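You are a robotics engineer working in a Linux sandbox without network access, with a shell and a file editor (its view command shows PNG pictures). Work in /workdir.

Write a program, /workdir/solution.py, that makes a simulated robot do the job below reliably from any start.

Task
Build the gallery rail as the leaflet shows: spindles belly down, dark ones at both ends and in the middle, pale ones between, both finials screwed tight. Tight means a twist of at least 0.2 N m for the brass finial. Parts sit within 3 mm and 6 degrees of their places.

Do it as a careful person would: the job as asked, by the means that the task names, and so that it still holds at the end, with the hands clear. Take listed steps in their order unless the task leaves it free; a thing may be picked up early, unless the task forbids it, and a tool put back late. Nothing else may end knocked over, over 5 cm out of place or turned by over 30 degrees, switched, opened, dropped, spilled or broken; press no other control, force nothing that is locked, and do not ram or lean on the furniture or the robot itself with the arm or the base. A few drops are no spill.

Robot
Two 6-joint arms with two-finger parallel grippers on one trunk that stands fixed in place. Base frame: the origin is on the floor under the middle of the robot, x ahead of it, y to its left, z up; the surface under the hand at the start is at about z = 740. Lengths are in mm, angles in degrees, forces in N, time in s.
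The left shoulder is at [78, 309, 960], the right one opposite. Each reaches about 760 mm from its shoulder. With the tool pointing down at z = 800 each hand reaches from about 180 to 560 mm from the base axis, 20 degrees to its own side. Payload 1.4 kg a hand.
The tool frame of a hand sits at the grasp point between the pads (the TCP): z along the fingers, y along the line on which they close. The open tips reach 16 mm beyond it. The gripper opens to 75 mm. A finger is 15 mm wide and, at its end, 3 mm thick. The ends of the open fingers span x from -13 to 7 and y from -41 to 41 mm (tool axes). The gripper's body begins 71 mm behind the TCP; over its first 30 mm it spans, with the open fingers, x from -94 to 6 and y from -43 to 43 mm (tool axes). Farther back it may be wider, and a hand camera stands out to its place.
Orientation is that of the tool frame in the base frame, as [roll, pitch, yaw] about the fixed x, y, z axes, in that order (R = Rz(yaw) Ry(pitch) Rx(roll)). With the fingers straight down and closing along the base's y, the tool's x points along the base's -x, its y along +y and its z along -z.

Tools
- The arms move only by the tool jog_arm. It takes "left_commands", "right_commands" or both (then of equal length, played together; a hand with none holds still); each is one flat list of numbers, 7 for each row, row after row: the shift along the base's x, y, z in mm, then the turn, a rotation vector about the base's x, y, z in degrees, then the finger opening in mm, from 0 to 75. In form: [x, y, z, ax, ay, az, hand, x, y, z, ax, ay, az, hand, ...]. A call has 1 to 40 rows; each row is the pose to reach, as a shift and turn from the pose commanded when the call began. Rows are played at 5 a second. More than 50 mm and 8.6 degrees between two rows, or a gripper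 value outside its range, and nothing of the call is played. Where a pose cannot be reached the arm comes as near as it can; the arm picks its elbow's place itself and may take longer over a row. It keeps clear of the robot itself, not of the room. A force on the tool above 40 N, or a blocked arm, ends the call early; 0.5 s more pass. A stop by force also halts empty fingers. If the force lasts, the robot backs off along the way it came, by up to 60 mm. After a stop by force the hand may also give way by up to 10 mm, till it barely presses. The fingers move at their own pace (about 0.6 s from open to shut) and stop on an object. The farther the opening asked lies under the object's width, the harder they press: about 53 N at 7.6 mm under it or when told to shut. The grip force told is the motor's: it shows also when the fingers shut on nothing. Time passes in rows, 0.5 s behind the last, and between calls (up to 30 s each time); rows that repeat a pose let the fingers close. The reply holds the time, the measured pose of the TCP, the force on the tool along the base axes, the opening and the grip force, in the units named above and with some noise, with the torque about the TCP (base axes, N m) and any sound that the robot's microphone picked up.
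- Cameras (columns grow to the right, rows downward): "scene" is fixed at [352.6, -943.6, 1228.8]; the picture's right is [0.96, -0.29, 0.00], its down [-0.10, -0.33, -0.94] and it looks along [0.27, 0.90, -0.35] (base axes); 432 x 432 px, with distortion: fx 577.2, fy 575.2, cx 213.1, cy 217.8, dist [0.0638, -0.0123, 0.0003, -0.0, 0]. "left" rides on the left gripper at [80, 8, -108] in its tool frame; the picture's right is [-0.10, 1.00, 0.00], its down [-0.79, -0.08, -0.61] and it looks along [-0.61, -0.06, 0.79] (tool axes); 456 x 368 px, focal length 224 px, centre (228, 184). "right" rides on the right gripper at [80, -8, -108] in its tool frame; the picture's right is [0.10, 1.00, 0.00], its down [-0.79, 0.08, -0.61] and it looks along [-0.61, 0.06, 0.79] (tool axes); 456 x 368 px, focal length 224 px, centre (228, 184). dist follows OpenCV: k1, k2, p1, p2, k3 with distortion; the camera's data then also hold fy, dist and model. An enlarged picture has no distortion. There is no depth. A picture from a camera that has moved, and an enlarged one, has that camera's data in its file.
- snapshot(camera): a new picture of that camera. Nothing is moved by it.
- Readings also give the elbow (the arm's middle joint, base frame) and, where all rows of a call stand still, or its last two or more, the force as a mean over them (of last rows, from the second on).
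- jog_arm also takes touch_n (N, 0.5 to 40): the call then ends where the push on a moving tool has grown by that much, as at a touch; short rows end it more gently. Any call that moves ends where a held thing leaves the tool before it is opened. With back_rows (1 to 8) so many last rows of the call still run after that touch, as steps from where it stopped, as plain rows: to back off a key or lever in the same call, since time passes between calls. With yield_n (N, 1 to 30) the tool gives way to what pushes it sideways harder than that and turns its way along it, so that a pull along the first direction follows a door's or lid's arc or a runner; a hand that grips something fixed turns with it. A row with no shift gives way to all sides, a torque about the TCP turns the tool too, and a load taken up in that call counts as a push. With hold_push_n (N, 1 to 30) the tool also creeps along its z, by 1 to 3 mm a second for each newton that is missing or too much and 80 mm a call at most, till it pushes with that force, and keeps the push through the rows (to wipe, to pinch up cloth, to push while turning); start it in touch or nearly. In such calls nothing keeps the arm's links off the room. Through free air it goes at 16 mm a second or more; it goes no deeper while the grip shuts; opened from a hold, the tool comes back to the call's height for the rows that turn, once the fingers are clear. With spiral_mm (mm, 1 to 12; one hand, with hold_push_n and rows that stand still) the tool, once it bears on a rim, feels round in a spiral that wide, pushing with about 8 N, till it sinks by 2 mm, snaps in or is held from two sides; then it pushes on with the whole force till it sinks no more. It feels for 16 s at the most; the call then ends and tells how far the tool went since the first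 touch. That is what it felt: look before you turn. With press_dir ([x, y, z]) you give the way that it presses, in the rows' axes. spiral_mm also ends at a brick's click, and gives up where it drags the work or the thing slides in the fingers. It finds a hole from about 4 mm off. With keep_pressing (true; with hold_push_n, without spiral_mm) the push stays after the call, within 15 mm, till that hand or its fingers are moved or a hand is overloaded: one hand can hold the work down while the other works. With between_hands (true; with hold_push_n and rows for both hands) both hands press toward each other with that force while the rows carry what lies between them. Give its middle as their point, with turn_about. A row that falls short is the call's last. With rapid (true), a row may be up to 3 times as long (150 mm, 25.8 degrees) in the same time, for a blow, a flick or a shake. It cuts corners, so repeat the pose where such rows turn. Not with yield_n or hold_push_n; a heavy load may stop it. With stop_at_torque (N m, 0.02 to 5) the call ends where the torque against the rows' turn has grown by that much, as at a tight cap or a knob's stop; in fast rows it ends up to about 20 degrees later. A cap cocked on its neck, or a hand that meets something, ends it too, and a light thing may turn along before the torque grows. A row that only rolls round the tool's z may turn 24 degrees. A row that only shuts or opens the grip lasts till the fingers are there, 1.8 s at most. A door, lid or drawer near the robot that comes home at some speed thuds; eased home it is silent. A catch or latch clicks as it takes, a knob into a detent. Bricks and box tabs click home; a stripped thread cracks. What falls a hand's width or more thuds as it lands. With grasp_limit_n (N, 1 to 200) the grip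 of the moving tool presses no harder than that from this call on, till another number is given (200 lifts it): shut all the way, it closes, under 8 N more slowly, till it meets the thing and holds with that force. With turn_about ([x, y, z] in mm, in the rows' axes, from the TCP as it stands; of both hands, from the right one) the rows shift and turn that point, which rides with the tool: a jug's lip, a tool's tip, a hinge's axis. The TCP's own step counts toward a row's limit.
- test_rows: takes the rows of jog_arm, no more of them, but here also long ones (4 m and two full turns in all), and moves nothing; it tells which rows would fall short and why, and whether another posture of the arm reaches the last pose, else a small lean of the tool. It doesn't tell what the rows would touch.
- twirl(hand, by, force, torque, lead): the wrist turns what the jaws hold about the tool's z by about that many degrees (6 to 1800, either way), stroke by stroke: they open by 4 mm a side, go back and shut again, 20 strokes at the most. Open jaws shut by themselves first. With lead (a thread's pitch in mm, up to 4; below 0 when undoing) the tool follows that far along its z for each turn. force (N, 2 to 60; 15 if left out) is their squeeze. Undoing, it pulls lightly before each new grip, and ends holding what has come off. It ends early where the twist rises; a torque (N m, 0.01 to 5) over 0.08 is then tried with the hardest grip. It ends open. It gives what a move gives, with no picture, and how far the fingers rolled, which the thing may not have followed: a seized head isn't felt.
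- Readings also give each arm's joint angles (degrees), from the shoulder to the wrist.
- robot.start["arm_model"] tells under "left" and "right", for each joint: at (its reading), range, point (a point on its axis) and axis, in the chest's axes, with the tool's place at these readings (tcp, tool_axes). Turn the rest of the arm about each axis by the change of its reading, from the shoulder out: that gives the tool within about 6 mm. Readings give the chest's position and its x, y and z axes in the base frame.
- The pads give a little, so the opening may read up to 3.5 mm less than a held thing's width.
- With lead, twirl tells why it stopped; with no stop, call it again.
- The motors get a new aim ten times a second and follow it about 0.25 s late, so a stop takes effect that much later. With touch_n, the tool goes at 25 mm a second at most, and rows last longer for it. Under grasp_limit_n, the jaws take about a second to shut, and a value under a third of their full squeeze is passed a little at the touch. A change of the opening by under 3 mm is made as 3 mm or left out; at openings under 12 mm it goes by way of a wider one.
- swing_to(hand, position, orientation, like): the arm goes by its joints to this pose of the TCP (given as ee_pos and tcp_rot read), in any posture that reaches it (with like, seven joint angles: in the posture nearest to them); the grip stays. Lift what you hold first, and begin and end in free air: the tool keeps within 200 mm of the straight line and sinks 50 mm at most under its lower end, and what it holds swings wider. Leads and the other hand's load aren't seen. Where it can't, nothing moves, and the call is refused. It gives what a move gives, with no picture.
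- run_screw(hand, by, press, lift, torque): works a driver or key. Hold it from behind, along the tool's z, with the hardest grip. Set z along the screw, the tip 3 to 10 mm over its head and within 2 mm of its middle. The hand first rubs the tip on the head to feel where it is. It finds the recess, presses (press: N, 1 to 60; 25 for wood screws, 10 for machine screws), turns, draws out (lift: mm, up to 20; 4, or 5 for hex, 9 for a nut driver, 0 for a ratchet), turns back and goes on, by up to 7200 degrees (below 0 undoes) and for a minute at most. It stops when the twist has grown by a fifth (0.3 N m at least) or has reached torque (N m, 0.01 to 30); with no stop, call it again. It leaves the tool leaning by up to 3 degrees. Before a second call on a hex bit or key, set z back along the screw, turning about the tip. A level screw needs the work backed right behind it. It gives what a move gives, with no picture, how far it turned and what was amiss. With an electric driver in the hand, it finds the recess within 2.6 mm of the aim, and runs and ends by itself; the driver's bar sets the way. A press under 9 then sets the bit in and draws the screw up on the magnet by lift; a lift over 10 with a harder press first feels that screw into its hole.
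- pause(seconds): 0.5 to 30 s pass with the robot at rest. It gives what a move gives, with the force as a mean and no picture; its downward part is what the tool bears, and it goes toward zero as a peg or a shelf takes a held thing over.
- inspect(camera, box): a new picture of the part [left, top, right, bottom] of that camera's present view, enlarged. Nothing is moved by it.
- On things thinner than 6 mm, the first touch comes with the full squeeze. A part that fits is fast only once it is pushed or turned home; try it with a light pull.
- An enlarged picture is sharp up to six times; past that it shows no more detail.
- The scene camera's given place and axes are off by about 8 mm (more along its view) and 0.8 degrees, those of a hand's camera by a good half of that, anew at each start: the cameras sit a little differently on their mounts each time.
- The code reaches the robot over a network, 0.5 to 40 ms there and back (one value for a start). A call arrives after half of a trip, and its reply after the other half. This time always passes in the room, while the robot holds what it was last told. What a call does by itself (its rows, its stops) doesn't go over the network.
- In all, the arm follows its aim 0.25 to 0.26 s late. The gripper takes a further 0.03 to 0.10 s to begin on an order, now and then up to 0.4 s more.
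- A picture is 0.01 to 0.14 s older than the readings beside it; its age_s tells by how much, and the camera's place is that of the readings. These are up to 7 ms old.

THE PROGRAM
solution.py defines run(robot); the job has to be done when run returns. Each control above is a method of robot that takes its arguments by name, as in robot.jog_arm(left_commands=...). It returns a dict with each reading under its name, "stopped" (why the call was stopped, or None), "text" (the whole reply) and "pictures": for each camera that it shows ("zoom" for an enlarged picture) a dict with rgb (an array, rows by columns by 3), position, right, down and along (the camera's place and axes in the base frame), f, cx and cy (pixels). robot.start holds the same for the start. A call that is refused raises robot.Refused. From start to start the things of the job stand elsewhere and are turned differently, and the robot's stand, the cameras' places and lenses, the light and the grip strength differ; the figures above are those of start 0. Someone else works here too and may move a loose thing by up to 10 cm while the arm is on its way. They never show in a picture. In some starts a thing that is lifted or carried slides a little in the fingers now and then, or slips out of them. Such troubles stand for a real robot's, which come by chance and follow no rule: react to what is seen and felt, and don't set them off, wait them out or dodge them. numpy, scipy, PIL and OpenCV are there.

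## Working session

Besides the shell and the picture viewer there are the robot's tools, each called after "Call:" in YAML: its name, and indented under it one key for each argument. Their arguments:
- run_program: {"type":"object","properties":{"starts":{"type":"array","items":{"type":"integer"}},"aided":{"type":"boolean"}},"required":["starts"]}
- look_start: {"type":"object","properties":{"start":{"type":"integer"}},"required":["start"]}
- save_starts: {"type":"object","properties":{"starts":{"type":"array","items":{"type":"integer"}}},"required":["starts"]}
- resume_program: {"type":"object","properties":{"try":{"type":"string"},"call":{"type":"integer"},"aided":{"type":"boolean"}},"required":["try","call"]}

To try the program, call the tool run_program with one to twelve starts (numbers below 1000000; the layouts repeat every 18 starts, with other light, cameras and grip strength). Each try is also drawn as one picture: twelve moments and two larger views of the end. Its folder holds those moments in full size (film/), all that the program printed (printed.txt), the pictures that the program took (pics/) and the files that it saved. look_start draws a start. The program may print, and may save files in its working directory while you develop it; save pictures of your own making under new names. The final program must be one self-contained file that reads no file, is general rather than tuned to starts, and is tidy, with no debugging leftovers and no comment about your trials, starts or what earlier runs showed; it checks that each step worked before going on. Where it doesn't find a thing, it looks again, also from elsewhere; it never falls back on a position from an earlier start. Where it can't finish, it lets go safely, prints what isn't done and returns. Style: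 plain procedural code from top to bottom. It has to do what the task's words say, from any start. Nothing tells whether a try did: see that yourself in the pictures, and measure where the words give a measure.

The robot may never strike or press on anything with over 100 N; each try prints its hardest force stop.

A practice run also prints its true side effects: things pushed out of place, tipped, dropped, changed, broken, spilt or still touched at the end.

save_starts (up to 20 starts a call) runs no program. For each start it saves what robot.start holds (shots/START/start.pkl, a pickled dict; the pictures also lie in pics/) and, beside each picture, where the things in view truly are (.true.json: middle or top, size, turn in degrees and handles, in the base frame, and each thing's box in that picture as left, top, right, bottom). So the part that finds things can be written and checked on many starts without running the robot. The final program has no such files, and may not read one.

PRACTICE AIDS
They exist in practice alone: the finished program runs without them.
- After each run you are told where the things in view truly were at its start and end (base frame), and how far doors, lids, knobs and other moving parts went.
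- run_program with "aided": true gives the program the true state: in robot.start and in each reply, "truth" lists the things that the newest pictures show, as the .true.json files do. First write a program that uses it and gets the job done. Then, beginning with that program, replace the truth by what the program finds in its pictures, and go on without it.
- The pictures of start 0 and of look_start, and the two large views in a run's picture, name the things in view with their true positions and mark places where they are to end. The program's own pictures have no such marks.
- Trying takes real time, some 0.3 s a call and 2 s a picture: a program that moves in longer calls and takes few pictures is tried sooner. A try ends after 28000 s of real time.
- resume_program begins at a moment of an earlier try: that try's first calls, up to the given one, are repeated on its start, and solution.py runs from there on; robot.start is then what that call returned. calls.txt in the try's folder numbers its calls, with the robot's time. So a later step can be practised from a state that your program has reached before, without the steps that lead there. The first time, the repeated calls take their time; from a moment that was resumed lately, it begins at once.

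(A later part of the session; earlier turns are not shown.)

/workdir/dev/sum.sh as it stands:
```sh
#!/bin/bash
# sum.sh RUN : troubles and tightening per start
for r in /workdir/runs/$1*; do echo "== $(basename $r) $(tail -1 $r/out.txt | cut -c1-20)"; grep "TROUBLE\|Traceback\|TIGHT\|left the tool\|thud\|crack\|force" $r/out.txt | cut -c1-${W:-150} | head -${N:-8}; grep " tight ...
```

Call:
run_program:
  starts: [110,111,115,117,119,120,121,124]

```text
start 110: the program ran to its end; ended at 1527 s after 1232 calls; force stops 0; side effects: none; picture: runs/053_start110/film.png
truly, at the start (base frame, mm): bottom rail middle [541.0, -82.0, 798.0], turned -89.0 degrees; top rail middle [440.0, -79.0, 747.0], turned -93.0 degrees; end post middle [621.0, 86.0, 775.0], turned 100.0 degrees; end post middle [736.0, -357.0, 775.0], turned 25.0 degrees; dark spindle middle [450.0, 231.0, 797.0], turned -88.0 degrees; pale spindle middle [494.0, 233.0, 797.0], turned -88.0 degrees; pale spindle middle [513.0, -399.0, 797.0], turned -98.0 degrees; dark spindle middle [470.0, -393.0, 797.0], turned -98.0 degrees; dark spindle middle [538.0, 235.0, 797.0], turned -88.0 degrees; pale spindle middle [426.0, -387.0, 797.0], turned -98.0 degrees; pale spindle middle [582.0, 237.0, 797.0], turned -88.0 degrees; dark spindle middle [557.0, -405.0, 797.0], turned -98.0 degrees; brass finial middle [362.0, 245.0, 757.0], turned -58.0 degrees; brass finial middle [355.0, -424.0, 753.0], turned 70.0 degrees; spindle block middle [491.0, -396.0, 751.0], turned -98.0 degrees; spindle block middle [516.0, 234.0, 751.0], turned -88.0 degrees
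truly, at the end (base frame, mm): bottom rail middle [436.0, -61.0, 798.0], turned -89.0 degrees; top rail middle [435.0, -61.0, 837.0], turned -89.0 degrees; end post middle [434.0, 154.0, 795.0], turned 85.0 degrees; end post middle [439.0, -276.0, 795.0], turned 40.0 degrees; dark spindle middle [433.0, 106.0, 795.0], turned -103.0 degrees; pale spindle middle [434.0, 59.0, 795.0], turned -104.0 degrees; pale spindle middle [437.0, -132.0, 795.0], turned -53.0 degrees; dark spindle middle [438.0, -228.0, 795.0], turned -63.0 degrees; dark spindle middle [435.0, -37.0, 795.0], turned -118.0 degrees; pale spindle middle [437.0, -180.0, 795.0], turned -68.0 degrees; pale spindle middle [435.0, 11.0, 795.0], turned -132.0 degrees; dark spindle middle [436.0, -85.0, 795.0], turned -53.0 degrees; brass finial middle [433.0, 154.0, 861.0], turned -111.0 degrees; brass finial middle [439.0, -276.0, 861.0], turned 26.0 degrees; spindle block middle [488.0, -396.0, 751.0], turned -98.0 degrees; spindle block middle [514.0, 234.0, 751.0], turned -88.0 degrees
Looking again: a finial isn't where it was.
The gallery rail is built, and both finials are tight.

start 111: the program ran to its end; ended at 1515 s after 1223 calls; force stops 0; side effects: none; picture: runs/053_start111/film.png
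truly, at the start (base frame, mm): bottom rail middle [563.0, -80.0, 798.0], turned -92.0 degrees; top rail middle [461.0, -74.0, 747.0], turned -91.0 degrees; end post middle [347.0, 120.0, 775.0], turned 148.0 degrees; end post middle [628.0, -301.0, 775.0], turned -129.0 degrees; dark spindle middle [466.0, 235.0, 797.0], turned -92.0 degrees; pale spindle middle [510.0, 234.0, 797.0], turned -92.0 degrees; pale spindle middle [507.0, -417.0, 797.0], turned -105.0 degrees; dark spindle middle [464.0, -406.0, 797.0], turned -105.0 degrees; dark spindle middle [554.0, 232.0, 797.0], turned -92.0 degrees; pale spindle middle [422.0, -395.0, 797.0], turned -105.0 degrees; pale spindle middle [598.0, 231.0, 797.0], turned -92.0 degrees; dark spindle middle [549.0, -429.0, 797.0], turned -105.0 degrees; brass finial middle [580.0, 343.0, 757.0], turned -111.0 degrees; brass finial middle [405.0, -521.0, 757.0], turned -111.0 degrees; spindle block middle [486.0, -412.0, 751.0], turned -105.0 degrees; spindle block middle [532.0, 233.0, 751.0], turned -92.0 degrees
truly, at the end (base frame, mm): bottom rail middle [441.0, -59.0, 798.0], turned -89.0 degrees; top rail middle [441.0, -60.0, 837.0], turned -89.0 degrees; end post middle [437.0, 156.0, 795.0], turned 163.0 degrees; end post middle [444.0, -274.0, 795.0], turned -128.0 degrees; dark spindle middle [438.0, 108.0, 795.0], turned -107.0 degrees; pale spindle middle [442.0, -131.0, 795.0], turned -59.0 degrees; dark spindle middle [444.0, -227.0, 795.0], turned -76.0 degrees; pale spindle middle [443.0, -179.0, 795.0], turned -76.0 degrees; dark spindle middle [441.0, -83.0, 795.0], turned -65.0 degrees; brass finial middle [437.0, 156.0, 861.0], turned 97.0 degrees; brass finial middle [445.0, -274.0, 861.0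], turned 94.0 degrees; spindle block middle [484.0, -411.0, 751.0], turned -105.0 degrees; spindle block middle [530.0, 233.0, 751.0], turned -92.0 degrees
The gallery rail is built, and both finials are tight.

start 115: the program ran to its end; ended at 1677 s after 1365 calls; force stops 0; side effects: none; picture: runs/053_start115/film.png
truly, at the start (base frame, mm): bottom rail middle [599.0, -46.0, 798.0], turned -96.0 degrees; top rail middle [435.0, -55.0, 747.0], turned -89.0 degrees; end post middle [505.0, 189.0, 775.0], turned -50.0 degrees; end post middle [365.0, -156.0, 775.0], turned 176.0 degrees; dark spindle middle [522.0, 255.0, 797.0], turned -85.0 degrees; pale spindle middle [566.0, 259.0, 797.0], turned -85.0 degrees; pale spindle middle [581.0, -352.0, 797.0], turned -96.0 degrees; dark spindle middle [538.0, -347.0, 797.0], turned -96.0 degrees; dark spindle middle [609.0, 263.0, 797.0], turned -85.0 degrees; pale spindle middle [494.0, -343.0, 797.0], turned -96.0 degrees; pale spindle middle [653.0, 267.0, 797.0], turned -85.0 degrees; dark spindle middle [625.0, -357.0, 797.0], turned -96.0 degrees; brass finial middle [499.0, 374.0, 757.0], turned -56.0 degrees; brass finial middle [507.0, -430.0, 757.0], turned -89.0 degrees; spindle block middle [588.0, 261.0, 751.0], turned -85.0 degrees; spindle block middle [560.0, -350.0, 751.0], turned -96.0 degrees
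truly, at the end (base frame, mm): bottom rail middle [413.0, -28.0, 798.0], turned -90.0 degrees; top rail middle [413.0, -28.0, 837.0], turned -90.0 degrees; end post middle [413.0, 187.0, 795.0], turned -38.0 degrees; end post middle [414.0, -243.0, 795.0], turned 158.0 degrees; dark spindle middle [412.0, 139.0, 795.0], turned -111.0 degrees; pale spindle middle [413.0, -100.0, 795.0], turned -71.0 degrees; dark spindle middle [414.0, -195.0, 795.0], turned -81.0 degrees; pale spindle middle [414.0, -147.0, 795.0], turned -82.0 degrees; brass finial middle [412.0, 187.0, 861.0], turned 133.0 degrees; brass finial middle [414.0, -243.0, 861.0], turned 123.0 degrees; spindle block middle [557.0, -350.0, 751.0], turned -96.0 degrees
Looking again: a finial isn't where it was.
The gallery rail is built, and both finials are tight.

start 117: the program ran to its end; ended at 1418 s after 1163 calls; force stops 0; side effects: none; picture: runs/053_start117/film.png
truly, at the start (base frame, mm): bottom rail middle [591.0, -51.0, 798.0], turned -97.0 degrees; top rail middle [444.0, -3.0, 747.0], turned -82.0 degrees; end post middle [548.0, 352.0, 775.0], turned -149.0 degrees; end post middle [422.0, -321.0, 775.0], turned -66.0 degrees; dark spindle middle [388.0, 288.0, 797.0], turned -90.0 degrees; pale spindle middle [432.0, 288.0, 797.0], turned -90.0 degrees; pale spindle middle [557.0, -383.0, 797.0], turned -91.0 degrees; dark spindle middle [513.0, -382.0, 797.0], turned -91.0 degrees; dark spindle middle [476.0, 287.0, 797.0], turned -90.0 degrees; pale spindle middle [469.0, -381.0, 797.0], turned -91.0 degrees; pale spindle middle [520.0, 287.0, 797.0], turned -90.0 degrees; dark spindle middle [601.0, -384.0, 797.0], turned -91.0 degrees; brass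 finial middle [364.0, 346.0, 757.0], turned -92.0 degrees; brass finial middle [371.0, -456.0, 757.0], turned -123.0 degrees; spindle block middle [454.0, 287.0, 751.0], turned -90.0 degrees; spindle block middle [535.0, -382.0, 751.0], turned -91.0 degrees
truly, at the end (base frame, mm): bottom rail middle [443.0, -3.0, 798.0], turned -91.0 degrees; top rail middle [443.0, -4.0, 837.0], turned -91.0 degrees; end post middle [448.0, 211.0, 795.0], turned -173.0 degrees; end post middle [439.0, -218.0, 795.0], turned -51.0 degrees; dark spindle middle [446.0, 164.0, 795.0], turned -102.0 degrees; pale spindle middle [445.0, 116.0, 795.0], turned -121.0 degrees; pale spindle middle [442.0, -75.0, 795.0], turned -47.0 degrees; dark spindle middle [440.0, -171.0, 795.0], turned -61.0 degrees; dark spindle middle [443.0, 20.0, 795.0], turned -121.0 degrees; pale spindle middle [441.0, -123.0, 795.0], turned -47.0 degrees; pale spindle middle [444.0, 68.0, 795.0], turned -121.0 degrees; dark spindle middle [443.0, -27.0, 795.0], turned -47.0 degrees; brass finial middle [447.0, 212.0, 861.0], turned 54.0 degrees; brass finial middle [439.0, -218.0, 861.0], turned 117.0 degrees; spindle block middle [452.0, 288.0, 751.0], turned -90.0 degrees; spindle block middle [531.0, -382.0, 751.0], turned -91.0 degrees
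The gallery rail is built, and both finials are tight.

start 119: the program ran to its end; ended at 1604 s after 1283 calls; force stops 0; side effects: none; picture: runs/053_start119/film.png
truly, at the start (base frame, mm): bottom rail middle [538.0, 24.0, 798.0], turned -86.0 degrees; top rail middle [402.0, 0.0, 747.0], turned -97.0 degrees; end post middle [286.0, 433.0, 775.0], turned -43.0 degrees; end post middle [640.0, -233.0, 775.0], turned 41.0 degrees; dark spindle middle [464.0, 310.0, 797.0], turned -90.0 degrees; pale spindle middle [508.0, 310.0, 797.0], turned -90.0 degrees; pale spindle middle [519.0, -297.0, 797.0], turned -95.0 degrees; dark spindle middle [475.0, -293.0, 797.0], turned -95.0 degrees; dark spindle middle [552.0, 310.0, 797.0], turned -90.0 degrees; pale spindle middle [431.0, -288.0, 797.0], turned -95.0 degrees; pale spindle middle [596.0, 310.0, 797.0], turned -90.0 degrees; dark spindle middle [562.0, -301.0, 797.0], turned -95.0 degrees; brass finial middle [498.0, 423.0, 753.0], turned 69.0 degrees; brass finial middle [567.0, -410.0, 753.0], turned 152.0 degrees; spindle block middle [530.0, 310.0, 751.0], turned -90.0 degrees; spindle block middle [497.0, -295.0, 751.0], turned -95.0 degrees
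truly, at the end (base frame, mm): bottom rail middle [427.0, 4.0, 798.0], turned -91.0 degrees; top rail middle [427.0, 3.0, 837.0], turned -90.0 degrees; end post middle [430.0, 218.0, 795.0], turned -103.0 degrees; end post middle [425.0, -211.0, 795.0], turned 54.0 degrees; dark spindle middle [429.0, 171.0, 795.0], turned -106.0 degrees; pale spindle middle [428.0, 123.0, 795.0], turned -122.0 degrees; pale spindle middle [426.0, -68.0, 795.0], turned -66.0 degrees; dark spindle middle [425.0, -164.0, 795.0], turned -81.0 degrees; dark spindle middle [427.0, 27.0, 795.0], turned -120.0 degrees; pale spindle middle [426.0, -116.0, 795.0], turned -67.0 degrees; pale spindle middle [428.0, 75.0, 795.0], turned -121.0 degrees; dark spindle middle [427.0, -21.0, 795.0], turned -66.0 degrees; brass finial middle [429.0, 219.0, 861.0], turned 7.0 degrees; brass finial middle [425.0, -211.0, 861.0], turned -1.0 degrees; spindle block middle [494.0, -294.0, 751.0], turned -95.0 degrees; spindle block middle [528.0, 310.0, 751.0], turned -90.0 degrees
The gallery rail is built, and both finials are tight.

start 120: the program ran to its end; ended at 1379 s after 1133 calls; force stops 0; side effects: none; picture: runs/053_start120/film.png
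truly, at the start (base frame, mm): bottom rail middle [550.0, 41.0, 798.0], turned -103.0 degrees; top rail middle [414.0, 46.0, 747.0], turned -96.0 degrees; end post middle [684.0, 492.0, 775.0], turned 108.0 degrees; end post middle [585.0, -269.0, 775.0], turned -6.0 degrees; dark spindle middle [445.0, 361.0, 797.0], turned -83.0 degrees; pale spindle middle [489.0, 367.0, 797.0], turned -83.0 degrees; pale spindle middle [479.0, -248.0, 797.0], turned -84.0 degrees; dark spindle middle [435.0, -253.0, 797.0], turned -84.0 degrees; dark spindle middle [532.0, 373.0, 797.0], turned -83.0 degrees; pale spindle middle [391.0, -258.0, 797.0], turned -84.0 degrees; pale spindle middle [576.0, 378.0, 797.0], turned -83.0 degrees; dark spindle middle [522.0, -243.0, 797.0], turned -84.0 degrees; brass finial middle [485.0, 486.0, 757.0], turned -98.0 degrees; brass finial middle [597.0, -371.0, 757.0], turned -121.0 degrees; spindle block middle [511.0, 370.0, 751.0], turned -83.0 degrees; spindle block middle [457.0, -250.0, 751.0], turned -84.0 degrees
truly, at the end (base frame, mm): bottom rail middle [440.0, 75.0, 798.0], turned -91.0 degrees; top rail middle [440.0, 74.0, 837.0], turned -91.0 degrees; end post middle [443.0, 289.0, 795.0], turned 92.0 degrees; end post middle [436.0, -139.0, 795.0], turned -7.0 degrees; dark spindle middle [443.0, 242.0, 795.0], turned -113.0 degrees; pale spindle middle [442.0, 194.0, 795.0], turned -114.0 degrees; pale spindle middle [439.0, 3.0, 795.0], turned -54.0 degrees; dark spindle middle [437.0, -92.0, 795.0], turned -55.0 degrees; dark spindle middle [440.0, 99.0, 795.0], turned -131.0 degrees; pale spindle middle [438.0, -44.0, 795.0], turned -54.0 degrees; pale spindle middle [441.0, 147.0, 795.0], turned -117.0 degrees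; dark spindle middle [440.0, 51.0, 795.0], turned -39.0 degrees; brass finial middle [444.0, 290.0, 861.0], turned 91.0 degrees; brass finial middle [436.0, -140.0, 861.0], turned 94.0 degrees; spindle block middle [508.0, 370.0, 751.0], turned -83.0 degrees; spindle block middle [455.0, -250.0, 751.0], turned -84.0 degrees
The gallery rail is built, and both finials are tight.

start 121: the program ran to its end; ended at 1546 s after 1229 calls; force stops 0; side effects: none; picture: runs/053_start121/film.png
truly, at the start (base frame, mm): bottom rail middle [556.0, -9.0, 798.0], turned -83.0 degrees; top rail middle [430.0, -68.0, 747.0], turned -92.0 degrees; end post middle [547.0, 436.0, 775.0], turned -161.0 degrees; end post middle [301.0, -78.0, 775.0], turned -9.0 degrees; dark spindle middle [429.0, 330.0, 797.0], turned -102.0 degrees; pale spindle middle [472.0, 321.0, 797.0], turned -102.0 degrees; pale spindle middle [616.0, -295.0, 797.0], turned -93.0 degrees; dark spindle middle [572.0, -292.0, 797.0], turned -93.0 degrees; dark spindle middle [515.0, 311.0, 797.0], turned -102.0 degrees; pale spindle middle [528.0, -290.0, 797.0], turned -93.0 degrees; pale spindle middle [558.0, 302.0, 797.0], turned -102.0 degrees; dark spindle middle [660.0, -298.0, 797.0], turned -93.0 degrees; brass finial middle [351.0, 298.0, 753.0], turned -47.0 degrees; brass finial middle [487.0, -404.0, 757.0], turned -66.0 degrees; spindle block middle [494.0, 316.0, 751.0], turned -102.0 degrees
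truly, at the end (base frame, mm): bottom rail middle [439.0, 31.0, 798.0], turned -91.0 degrees; top rail middle [439.0, 30.0, 837.0], turned -91.0 degrees; end post middle [445.0, 246.0, 795.0], turned 169.0 degrees; end post middle [434.0, -184.0, 795.0], turned -26.0 degrees; dark spindle middle [443.0, 197.0, 795.0], turned -118.0 degrees; pale spindle middle [443.0, 150.0, 795.0], turned -119.0 degrees; pale spindle middle [438.0, -41.0, 795.0], turned -65.0 degrees; dark spindle middle [435.0, -137.0, 795.0], turned -93.0 degrees; dark spindle middle [440.0, 54.0, 795.0], turned -133.0 degrees; pale spindle middle [436.0, -89.0, 795.0], turned -79.0 degrees; pale spindle middle [441.0, 102.0, 795.0], turned -133.0 degrees; dark spindle middle [439.0, 6.0, 795.0], turned -65.0 degrees; brass finial middle [445.0, 246.0, 861.0], turned 55.0 degrees; brass finial middle [434.0, -184.0, 861.0], turned 170.0 degrees; spindle block middle [491.0, 317.0, 751.0], turned -102.0 degrees; spindle block middle [591.0, -293.0, 751.0], turned -93.0 degrees
The gallery rail is built, and both finials are tight.

start 124: the program ran to its end; ended at 1470 s after 1244 calls; force stops 0; side effects: none; picture: runs/053_start124/film.png
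truly, at the start (base frame, mm): bottom rail middle [570.0, -35.0, 798.0], turned 96.0 degrees; top rail middle [402.0, -31.0, 747.0], turned -92.0 degrees; end post middle [668.0, 71.0, 775.0], turned 106.0 degrees; end post middle [710.0, -394.0, 775.0], turned 21.0 degrees; dark spindle middle [443.0, 258.0, 797.0], turned -82.0 degrees; pale spindle middle [487.0, 264.0, 797.0], turned -82.0 degrees; pale spindle middle [488.0, -367.0, 797.0], turned -80.0 degrees; dark spindle middle [445.0, -375.0, 797.0], turned -80.0 degrees; dark spindle middle [530.0, 270.0, 797.0], turned -82.0 degrees; pale spindle middle [401.0, -383.0, 797.0], turned -80.0 degrees; pale spindle middle [574.0, 276.0, 797.0], turned -82.0 degrees; dark spindle middle [531.0, -359.0, 797.0], turned -80.0 degrees; brass finial middle [458.0, 371.0, 757.0], turned -69.0 degrees; brass finial middle [395.0, -464.0, 753.0], turned -75.0 degrees; spindle block middle [508.0, 267.0, 751.0], turned -82.0 degrees; spindle block middle [466.0, -371.0, 751.0], turned -80.0 degrees
truly, at the end (base frame, mm): bottom rail middle [433.0, -46.0, 798.0], turned 91.0 degrees; top rail middle [434.0, -47.0, 837.0], turned -89.0 degrees; end post middle [431.0, 169.0, 795.0], turned 108.0 degrees; end post middle [435.0, -261.0, 795.0], turned 8.0 degrees; dark spindle middle [432.0, 121.0, 795.0], turned -98.0 degrees; pale spindle middle [432.0, 73.0, 795.0], turned -98.0 degrees; pale spindle middle [434.0, -118.0, 795.0], turned -33.0 degrees; dark spindle middle [435.0, -214.0, 795.0], turned -49.0 degrees; dark spindle middle [433.0, -23.0, 795.0], turned -112.0 degrees; pale spindle middle [435.0, -166.0, 795.0], turned -49.0 degrees; pale spindle middle [433.0, 25.0, 795.0], turned -126.0 degrees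; dark spindle middle [434.0, -70.0, 795.0], turned -34.0 degrees; brass finial middle [431.0, 169.0, 861.0], turned 134.0 degrees; brass finial middle [435.0, -261.0, 861.0], turned 1.0 degrees; spindle block middle [465.0, -371.0, 751.0], turned -79.0 degrees; spindle block middle [507.0, 266.0, 751.0], turned -82.0 degrees
The gallery rail is built, and both finials are tight.
```

```bash
cd /workdir; dev/sum.sh 053
```

```text
== 053_start110 [ 1521 c1230 v212]  
[  779 c773 v160] TROUBLE a finial isn't where it was @ look_again < take < bring < fit_part < build
[ 1187 c1025 v200] TIGHT turns 6.44
[ 1519 c1228 v212] TIGHT turns 6.47
   tighten n=23: 0.34 0.34 0.34 0.38 0.38 0.39
   tighten n=26: 0.31 0.36 0.39 0.38 0.35 0.37
== 053_start111 [ 1509 c1221 v184]  
[ 1177 c1028 v172] TIGHT turns 6.40
[ 1507 c1219 v184] TIGHT turns 6.52
   tighten n=20: 0.32 0.31 0.35 0.39 0.38 0.42
   tighten n=24: 0.34 0.35 0.41 0.34 0.35 0.39
== 053_start115 [ 1671 c1363 v218]  
[ 1266 c1116 v176] TIGHT turns 6.46
[ 1275 c1121 v178] TROUBLE a finial isn't where it was @ look_again < take < bring < fit_part < build
[ 1669 c1361 v218] TIGHT turns 6.45
   tighten n=25: 0.29 0.31 0.38 0.39 0.41 0.46
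   tighten n=25: 0.33 0.36 0.37 0.32 0.30 0.53
== 053_start117 [ 1412 c1161 v182]  
[ 1092 c984 v170] TIGHT turns 6.40
[ 1410 c1159 v182] TIGHT turns 6.45
   tighten n=19: 0.31 0.26 0.41 0.36 0.38 0.40
   tighten n=24: 0.29 0.35 0.38 0.36 0.38 0.35
== 053_start119 [ 1597 c1280 v188]  
[ 1166 c1016 v174] TIGHT turns 6.41
[ 1594 c1278 v188] TIGHT turns 6.66
   tighten n=21: 0.30 0.42 0.35 0.36 0.38 0.38
   tighten n=32: 0.34 0.36 0.32 0.28 0.34 0.44
   tighten n=8: 0.33 0.35 0.36 0.24 0.40 0.32
== 053_start120 [ 1373 c1131 v184]  
[ 1052 c937 v172] TIGHT turns 6.40
[ 1371 c1129 v184] TIGHT turns 6.49
   tighten n=20: 0.31 0.32 0.37 0.35 0.43 0.37
   tighten n=27: 0.31 0.37 0.30 0.38 0.40 0.40
== 053_start121 [ 1539 c1226 v188]  
[ 1193 c1041 v176] TIGHT turns 6.40
[ 1537 c1224 v188] TIGHT turns 6.43
   tighten n=19: 0.24 0.28 0.41 0.35 0.41 0.35
   tighten n=23: 0.24 0.28 0.39 0.34 0.42 0.39
== 053_start124 [ 1464 c1242 v184]  
[ 1118 c1022 v172] TIGHT turns 6.37
[ 1462 c1240 v184] TIGHT turns 6.50
   tighten n=21: 0.32 0.28 0.33 0.38 0.40 0.46
   tighten n=25: 0.30 0.48 0.32 0.29 0.35 0.38
```

View /workdir/runs/053_start115/film.png

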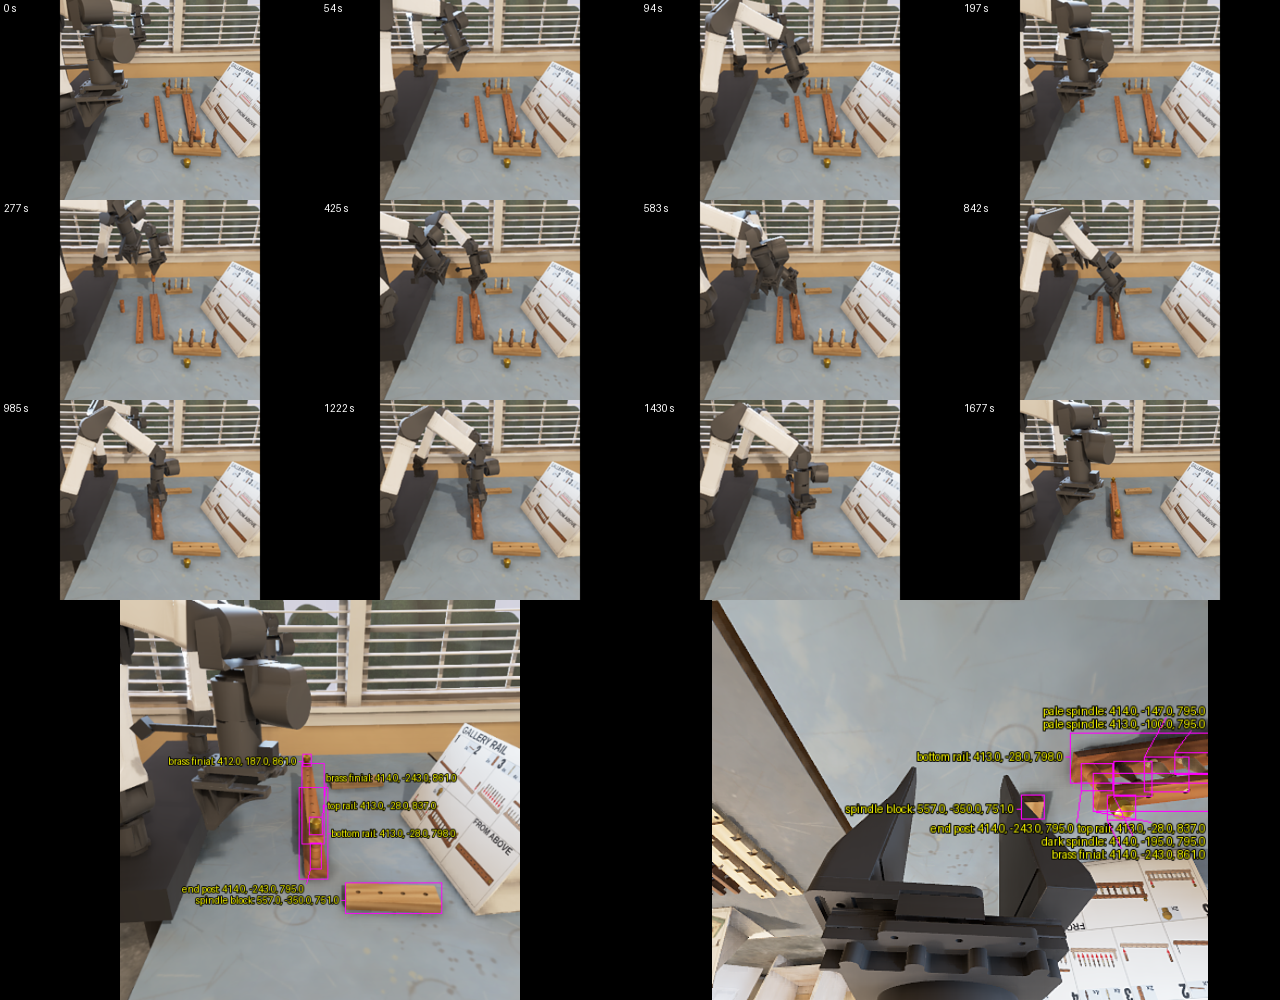

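```bash
cd /workdir; cat dev/fits.py; sed -n 1,200p dev/lib.py | head -60; grep -n "CHECKPOINT" runs/053_start115/out.txt | tail -6; ls runs/053_start115/pics | tail -5; grep -n "lose_missing\|find_gallery" runs/053_start115/out.txt | head -40
```

```text
exec(open('dev/lib.py').read())
run=glob.glob('runs/%s*'%sys.argv[1])[0]; d=load(run); ims=[]
scale=float(os.environ.get('S',1.3))
for n in map(int,sys.argv[2:]):
    v=get(d,n,False); im=cv2.resize(np.ascontiguousarray(v['rgb']),None,fx=scale,fy=scale,interpolation=cv2.INTER_CUBIC)
    if not os.environ.get('RAW'):
      for k,f in enumerate(x for x in d['fits'] if x['n']==n):
        v=dict(v,camera=f['camera'],tool=f['tool'],beside=f['beside']); v.pop('free',0)
        pts,_=visible_outline(v,f['kind'],f['pose'],f['others'])
        for u in project(v,pts)[0]: cv2.circle(im,tuple(int(x) for x in np.round(((u+.5)*scale-.5)*16)),12,[(0,255,0),(255,0,255),(0,255,255),(255,255,0)][k%4],-1,cv2.LINE_AA,4)
    ims.append(label(im,n))
sheet(ims,'out/fits.png',int(os.environ.get('C',3)))
import glob,pickle,sys,time
for _f in sorted(glob.glob('/workdir/src/*.py')): exec(compile(open(_f).read(),_f,'exec'))
from PIL import Image
np.set_printoptions(precision=2,suppress=True,linewidth=170)
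def draw(view,items,scale=2,others=()):
    im=cv2.resize(np.ascontiguousarray(view['rgb']),None,fx=scale,fy=scale,interpolation=cv2.INTER_CUBIC)
    for k,(kind,pose) in enumerate(items):
        pts,_=visible_outline(view,kind,pose,others)
        for u in project(view,pts)[0]: cv2.circle(im,tuple(int(x) for x in np.round(((u+.5)*scale-.5)*16)),12,[(0,255,0),(255,0,255),(0,255,255),(255,255,0)][k%4],-1,cv2.LINE_AA,4)
    return im
def sheet(ims,out,cols=3):
    h=max(i.shape[0] for i in ims);w=max(i.shape[1] for i in ims);M=np.zeros((h*((len(ims)+cols-1)//cols),w*cols,3),np.uint8)
    for k,i in enumerate(ims): M[k//cols*h:k//cols*h+i.shape[0],k%cols*w:k%cols*w+i.shape[1]]=i
    Image.fromarray(M).save(out)
import json,os
def load(run):
    """views (with images), data"""
    d=pickle.load(open(run+'/views.pkl','rb'))
    files=[f for f in sorted(glob.glob(run+'/pics/*.png'),key=lambda f:int(os.path.basename(f).split('_')[0])) if not os.path.basename(f).startswith('000_')]
    assert len(files)>=len(d['views']),(len(files),len(d['views']))
    for v,f in zip(d['views'],files[len(files)-len(d['views']):]): v['file']=f
    d['job']={'arm':d['arm']}
    return d
def get(d,n,place=True):
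    v=d['views'][n]
    if v.get('rgb') is None: v['rgb']=np.array(Image.open(v['file']).convert('RGB'))
    return place_view(d['job'],v) if place else v
def label(im,t):
    im=np.ascontiguousarray(im); cv2.putText(im,str(t),(3,14),0,.5,(255,255,0),1,cv2.LINE_AA); return im
def truth(start):
    things={}
    for f in glob.glob('/workdir/shots/%d/pics/*.true.json'%(start%18)):
        for t in json.load(open(f))['things']: things[t['name'],tuple(t['centre'])]=t
    return list(things.values())
def true_pose(t):
    c=np.array(t['centre'],float); n=t['name']
    if 'rail' in n: return n.split()[0],board_pose([c[0],c[1],t['yaw']%180])
    if 'block' in n: return 'block',board_pose([c[0],c[1],wrap(t['yaw']+90,180)])
    kind=n.split()[-1]
    if kind not in PROFILE: return None,None
    h=PROFILE[kind][-1][0]
    R=np.eye(3) if t['tilt']<45 else yawed(t['yaw'])@turn([0,90,0])
    return kind,(c-R[:,2]*h/2,R)
def start_of(run): return int(run.rstrip('/').split('start')[-1])
def load_cal(run):
    d=load(run); c=pickle.load(open(run+'/cal.pkl','rb')); d['arm']=d['job']['arm']=c['arm']; d['places']=c['places']
    a=np.mean([c['places'][k][2]-c['P'][k][2] for k in c['P']]); R=yawed(a)
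    sh=np.mean([np.r_[c['places'][k][:2],0]-R@np.r_[c['P'][k][:2],0] for k in c['P']],0)
    d['things']=[(t['name'],k,compose((sh,R),p)) for t in truth(start_of(run)) for k,p in [true_pose(t)] if k]
    return d
def set_grey(d):
    for hand in HANDS:
        d['arm'][hand].setdefault('grey',np.zeros(2))
        d['arm'][hand]['grey']=np.median([table_grey(get(d,n)) for n,v in enumerate(d['views'][:60]) if v['hand']==hand and 440<v['f']<460],0)
def things_text(job):
    return '\n'.join('  %s %s %s %s%s'%(t['kind'],t['colour'],None if t['pose'] is None else (t['pose'][0].round(1),'up' if upright(t['pose']) else 'LYING %.0f'%heading(t['pose'][1][:,2]),round(heading(t['pose'][1][:,0]))),'' if t['seen'] else 'UNSEEN',' done' if t['seat'] else '') for t in job['things'])
396:[  908 c895 v160] CHECKPOINT top 895
478:[  967 c957 v174] CHECKPOINT finial 957
531:[ 1266 c1116 v176] CHECKPOINT tight 1116
560:[ 1335 c1168 v206] CHECKPOINT round 1168
596:[ 1398 c1230 v216] CHECKPOINT finial 1230
649:[ 1669 c1361 v218] CHECKPOINT tight 1361
979_zoom.png
980_zoom.json
980_zoom.png
999_zoom.json
999_zoom.png
5:[   98 c91 v60]     resting find_gallery bottom red fit 0.92
6:[   98 c91 v60]     resting find_gallery bottom red fit 0.92
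7:[   98 c91 v60]     resting find_gallery bottom red fit 0.33
8:[   98 c91 v60]     resting find_gallery bottom red fit 0.10
340:[  858 c846 v154]     resting find_gallery bottom red fit 0.96
344:[  858 c846 v154]     resting find_gallery bottom red fit 0.91
348:[  858 c846 v154]     resting find_gallery bottom red fit 0.48
352:[  858 c846 v154]     resting find_gallery bottom red fit 0.08
355:[  858 c846 v154]     resting lose_missing spindle red fit 0.80
358:[  858 c846 v154]     resting lose_missing spindle red fit 0.79
361:[  858 c846 v154]     resting lose_missing spindle red fit 0.79
364:[  858 c846 v154]     resting lose_missing spindle red fit 0.82
367:[  858 c846 v154]     resting lose_missing spindle tan fit 0.71
370:[  858 c846 v154]     resting lose_missing spindle tan fit 0.68
373:[  858 c846 v154]     resting lose_missing spindle tan fit 0.74
376:[  858 c846 v154]     resting lose_missing spindle tan fit 0.73
379:[  858 c846 v154]     resting lose_missing post red fit 0.84
382:[  858 c846 v154]     resting lose_missing post red fit 0.83
400:[  912 c900 v164]     resting find_gallery top red fit 0.90
404:[  912 c900 v164]     resting find_gallery top red fit 0.90
408:[  912 c900 v164]     resting find_gallery top red fit 0.48
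412:[  912 c900 v164]     resting find_gallery top red fit 0.30
415:[  912 c900 v164]     resting lose_missing spindle red fit 0.82
418:[  912 c900 v164]     resting lose_missing spindle red fit 0.83
421:[  912 c900 v164]     resting lose_missing spindle red fit 0.82
424:[  912 c900 v164]     resting lose_missing spindle red fit 0.83
427:[  912 c900 v164]     resting lose_missing spindle tan fit 0.74
430:[  912 c900 v164]     resting lose_missing spindle tan fit 0.72
433:[  912 c900 v164]     resting lose_missing spindle tan fit 0.77
436:[  912 c900 v164]     resting lose_missing spindle tan fit 0.77
439:[  912 c900 v164]     resting lose_missing post red fit 0.83
442:[  912 c900 v164]     resting lose_missing post red fit 0.79
537:[ 1335 c1168 v206]     resting find_gallery top red fit 0.94
538:[ 1335 c1168 v206]     resting find_gallery top red fit 0.93
539:[ 1335 c1168 v206]     resting find_gallery top red fit 0.52
540:[ 1335 c1168 v206]     resting find_gallery top red fit 0.22
```

```bash
cd /workdir; python3 dev/fits.py 052_start29 96 97; grep -v "  fit \|  thing" runs/052_start29/out.txt | cut -c1-200 | sed -n 1,70p | tail -45
```

```text
[  168 c131 v66]     fingers {'left': 0} [(array([362.2, 315.6, 922.5]), array([-0.,  0., -0.]), 0.0, 39.0)]
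[  168 c131 v66] TROUBLE a post slipped out of the left hand @ check_loads < set_in < fit_part < fit_part < build < run
[  170 c133 v66]     fingers {'left': 14.0, 'right': 40.3} [(array([359. , 315.5, 919.8]), array([-0.3,  0.2,  0.2]), 14.1, 0.1), (array([ 429.7, -217.6,  881.2]), array([ 0.3, -0.9, -0.2]), 40.0, 0.1
[  227 c178 v94]     resting find_gallery bottom red fit 0.95
[  227 c178 v94]     resting find_gallery bottom red fit 0.95
[  227 c178 v94]     resting find_gallery bottom red fit 0.43
[  227 c178 v94]     resting find_gallery bottom red fit 0.10
[  227 c178 v94]     resting find_in_seats post red fit 0.04
[  227 c178 v94]     resting find_in_seats post red fit 0.16
[  227 c178 v94]     resting find_in_seats finial brass fit 0.00
[  227 c178 v94]     resting find_in_seats finial brass fit 0.00
[  227 c178 v94] CHECKPOINT round 178
[  227 c178 v94] > take ('left', 'post', 'red', '[320.9 271.1 758.7] yaw 50 pitch -25', '->', '[422.7 215.5 816. ] yaw -15 pitch 65', np.float64(10.9))
[  250 c192 v96]     creep 2 True 10 1.4,2.5,11.2 1.3,1.2,6.8 -1.6,0.5,5.0 -1.6,0.0,5.0 -0.0,-0.1,4.5 -0.7,-0.4,3.5 -0.8,-0.4,2.5 -0.7,-1.2,1.4 -0.2,-1.2,0.9 0.8,-0.5,0.8 lag 0.3
[  252 c193 v96]     fingers {'left': 0} [(array([321.6, 269.3, 759.5]), array([ 0.8, -0. , -0.2]), 21.5, 51.5)]
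[  253 c195 v96]     ease_up -0.8,-0.2,0.8 -0.2,-0.1,4.4
[  263 c200 v98] TROUBLE the post in the left hand can't be made out @ fit_load < sight < set_in < set_in < fit_part
[  265 c202 v98]     fingers {'left': 0, 'right': 14.0} [(array([420.9, 215.8, 930.2]), array([-0.,  0., -0.]), 21.5, 50.9), (array([ 322.1,  -57.3, 1043.1]), array([-0.,  0.,  0.]), 14.1, 0.1)]
[  322 c247 v126]     resting find_gallery bottom red fit 0.96
[  322 c247 v126]     resting find_gallery bottom red fit 0.96
[  322 c247 v126]     resting find_gallery bottom red fit 0.33
[  322 c247 v126]     resting find_gallery bottom red fit 0.09
[  322 c247 v126]     resting find_in_seats post red fit 0.05
[  322 c247 v126]     resting find_in_seats post red fit 0.07
[  322 c247 v126]     resting find_in_seats finial brass fit 0.00
[  322 c247 v126]     resting find_in_seats finial brass fit 0.00
[  322 c247 v126] CHECKPOINT round 247
[  339 c251 v128] TROUBLE the post in the left hand can't be made out @ fit_load < sight < set_in < set_in < fit_part
[  342 c253 v128]     fingers {'left': 0, 'right': 14.0} [(array([422.1, 217.7, 930.4]), array([-0. , -0. ,  0.1]), 21.5, 50.7), (array([ 324. ,  -57.2, 1044.5]), array([-0.,  0., -0.]), 14.1, 0.0)]
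[  398 c298 v156]     resting find_gallery bottom red fit 0.95
[  398 c298 v156]     resting find_gallery bottom red fit 0.97
[  398 c298 v156]     resting find_gallery bottom red fit 0.43
[  398 c298 v156]     resting find_gallery bottom red fit 0.05
[  398 c298 v156]     resting find_in_seats spindle tan fit 0.00
[  398 c298 v156]     resting find_in_seats spindle tan fit 0.00
[  398 c298 v156]     resting find_in_seats spindle tan fit 0.00
[  398 c298 v156]     resting find_in_seats spindle tan fit 0.00
[  398 c298 v156]     resting find_in_seats post red fit 0.04
[  398 c298 v156]     resting find_in_seats post red fit 0.18
[  398 c298 v156]     resting find_in_seats finial brass fit 0.00
[  398 c298 v156]     resting find_in_seats finial brass fit 0.00
[  398 c298 v156] CHECKPOINT round 298
[  413 c302 v158] TROUBLE the post in the left hand can't be made out @ fit_load < sight < set_in < set_in < fit_part
[  415 c304 v158]     fingers {'left': 0, 'right': 14.0} [(array([420.2, 218.6, 930.2]), array([0., 0., 0.]), 21.5, 51.5), (array([ 323. ,  -58.5, 1043.9]), array([-0.,  0., -0.]), 14.1, 0.1)]
[  473 c349 v186]     resting find_gallery bottom red fit 0.96
```

View /workdir/out/fits.png

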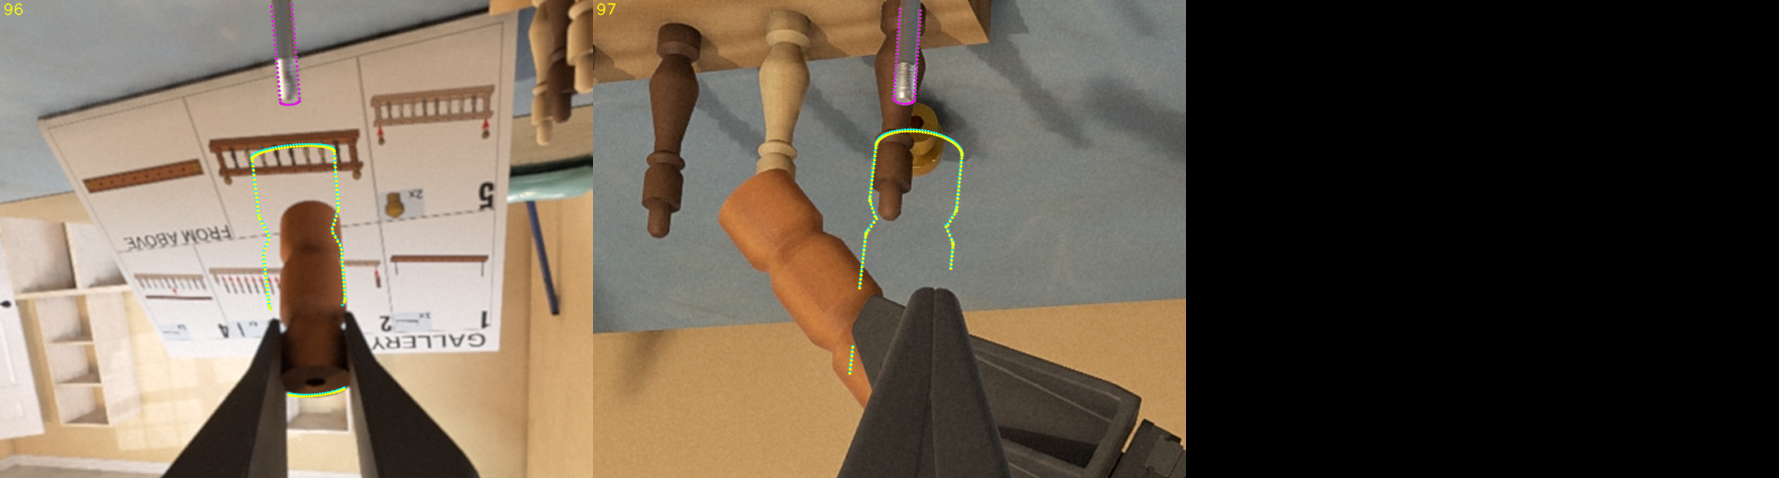

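```bash
cd /workdir; for k in spindle post finial; do echo $k; cat runs/04[1-9]*/out.txt runs/050*/out.txt runs/053*/out.txt | grep "> take" | grep "'$k'" | sed "s/.*'->'//; s/.*pitch \(-\?[0-9]*\)'.*/\1/" | sort -n | uniq -c | tr '\n' ';' | tr -s ' '; echo; done; grep "> take\|TROUBLE\|DROP" runs/052_start64/out.txt | cut -c1-190 | head -24; python3 dev/fits.py 052_start64 170 171
```

```text
spindle
 169 15; 51 25; 21 35; 6 43; 1 50;
post
 47 15; 5 25; 6 35; 5 43; 2 50; 4 57; 6 63;
finial
 2 -65; 1 -62; 2 -42; 2 -37; 1 -36; 1 -32; 2 -10; 1 -3; 7 -0; 1 0; 23 10; 1 12; 55 15; 1 16; 6 20; 6 25; 2 26; 3 35; 2 36; 1 40; 1 41; 2 43; 1 45; 1 46; 1 47; 1 48; 3 50; 1 52; 17 70; 4 72; 30 75; 3 77;
[  147 c114 v64] > take ('left', 'post', 'red', '[642.8 472.6 796. ] yaw 0 pitch 43', '->', '[430.5 307.4 816. ] yaw 0 pitch 43', np.float64(8.7))
[  200 c173 v72] > take ('right', 'post', 'red', '[ 584.  -352.1  796. ] yaw 0 pitch 25', '->', '[ 432.5 -122.6  816. ] yaw 30 pitch 25', np.float64(3.3))
[  220 c188 v74] DROP at post [ 394.82 -140.72  923.24]
[  226 c191 v74] TROUBLE a post slipped out of the right hand @ check_loads < set_in < fit_part < fit_part < build < run
[  285 c238 v102] > take ('left', 'post', 'red', '[ 311.2 -163.3  759. ] yaw -178 pitch -10', '->', '[239.5 538.2 759. ] yaw -60 pitch -10', np.float64(23.8))
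[  346 c267 v104] > take ('left', 'post', 'red', '[240.8 539.  758.4] yaw 120 pitch -30', '->', '[ 426.8 -118.2  816. ] yaw -45 pitch 60', np.float64(13.2))
[  417 c339 v112] > take ('left', 'spindle', 'red', '[352.9 412.3 827. ] yaw 15 pitch 15', '->', '[426.1 259.4 825. ] yaw 0 pitch 15', np.float64(0.9))
[  490 c422 v120] > take ('left', 'spindle', 'tan', '[397.4 416.  827. ] yaw 15 pitch 15', '->', '[426.8 211.7 825. ] yaw -15 pitch 15', np.float64(0.9))
[  537 c474 v128] > take ('left', 'spindle', 'red', '[441.2 417.9 827. ] yaw 15 pitch 15', '->', '[428.1 116.1 825. ] yaw -30 pitch 15', np.float64(1.3))
[  590 c530 v136] > take ('left', 'spindle', 'tan', '[485.1 420.7 827. ] yaw 15 pitch 15', '->', '[427.4 163.9 825. ] yaw -15 pitch 15', np.float64(1.0))
[  610 c548 v138] DROP at spindle [448.35 275.27 945.64]
[  615 c551 v138] TROUBLE a spindle slipped out of the left hand @ check_loads < set_in < fit_part < fit_part < build < run
[  676 c598 v166] > take ('left', 'spindle', 'tan', '[509.5 259.4 758.5] yaw -10 pitch -0', '->', '[291.9 557.8 758.5] yaw 50 pitch 0', np.float64(15.2))
[  731 c628 v168] > take ('left', 'spindle', 'tan', '[307.3 571.  759. ] yaw 42 pitch -15', '->', '[417.8 162.2 825. ] yaw 15 pitch 75', np.float64(20.9))
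[  762 c654 v172] TROUBLE the place for a spindle can't be made out @ sight < set_in < set_in < fit_part < fit_part
[  840 c705 v202] TROUBLE the place for a spindle can't be made out @ sight < set_in < set_in < fit_part < fit_part
[  921 c757 v232] TROUBLE the place for a spindle can't be made out @ sight < set_in < set_in < fit_part < fit_part
[ 1001 c809 v262] TROUBLE the place for a spindle can't be made out @ sight < set_in < set_in < fit_part < fit_part
[ 1081 c862 v292] TROUBLE the place for a spindle can't be made out @ sight < set_in < set_in < fit_part < fit_part
[ 1194 c953 v326] > take ('right', 'spindle', 'tan', '[ 335.3 -224.1  827. ] yaw 15 pitch 15', '->', '[429.2 -27.2 825. ] yaw 30 pitch 15', np.float64(1.1))
[ 1244 c1003 v334] > take ('right', 'spindle', 'red', '[ 380.7 -220.2  827. ] yaw 15 pitch 15', '->', '[429.7 -75.  825. ] yaw 30 pitch 15', np.float64(0.8))
[ 1310 c1079 v342] > take ('right', 'spindle', 'tan', '[ 424.  -213.4  827. ] yaw 15 pitch 15', '->', '[428.7  20.5 825. ] yaw 45 pitch 15', np.float64(1.4))
[ 1375 c1152 v350] > take ('right', 'spindle', 'red', '[ 467.1 -207.5  827. ] yaw 15 pitch 25', '->', '[428.1  68.3 825. ] yaw 45 pitch 25', np.float64(3.2))
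[ 1395 c1169 v352] DROP at spindle [472.9  -20.34 945.36]
```

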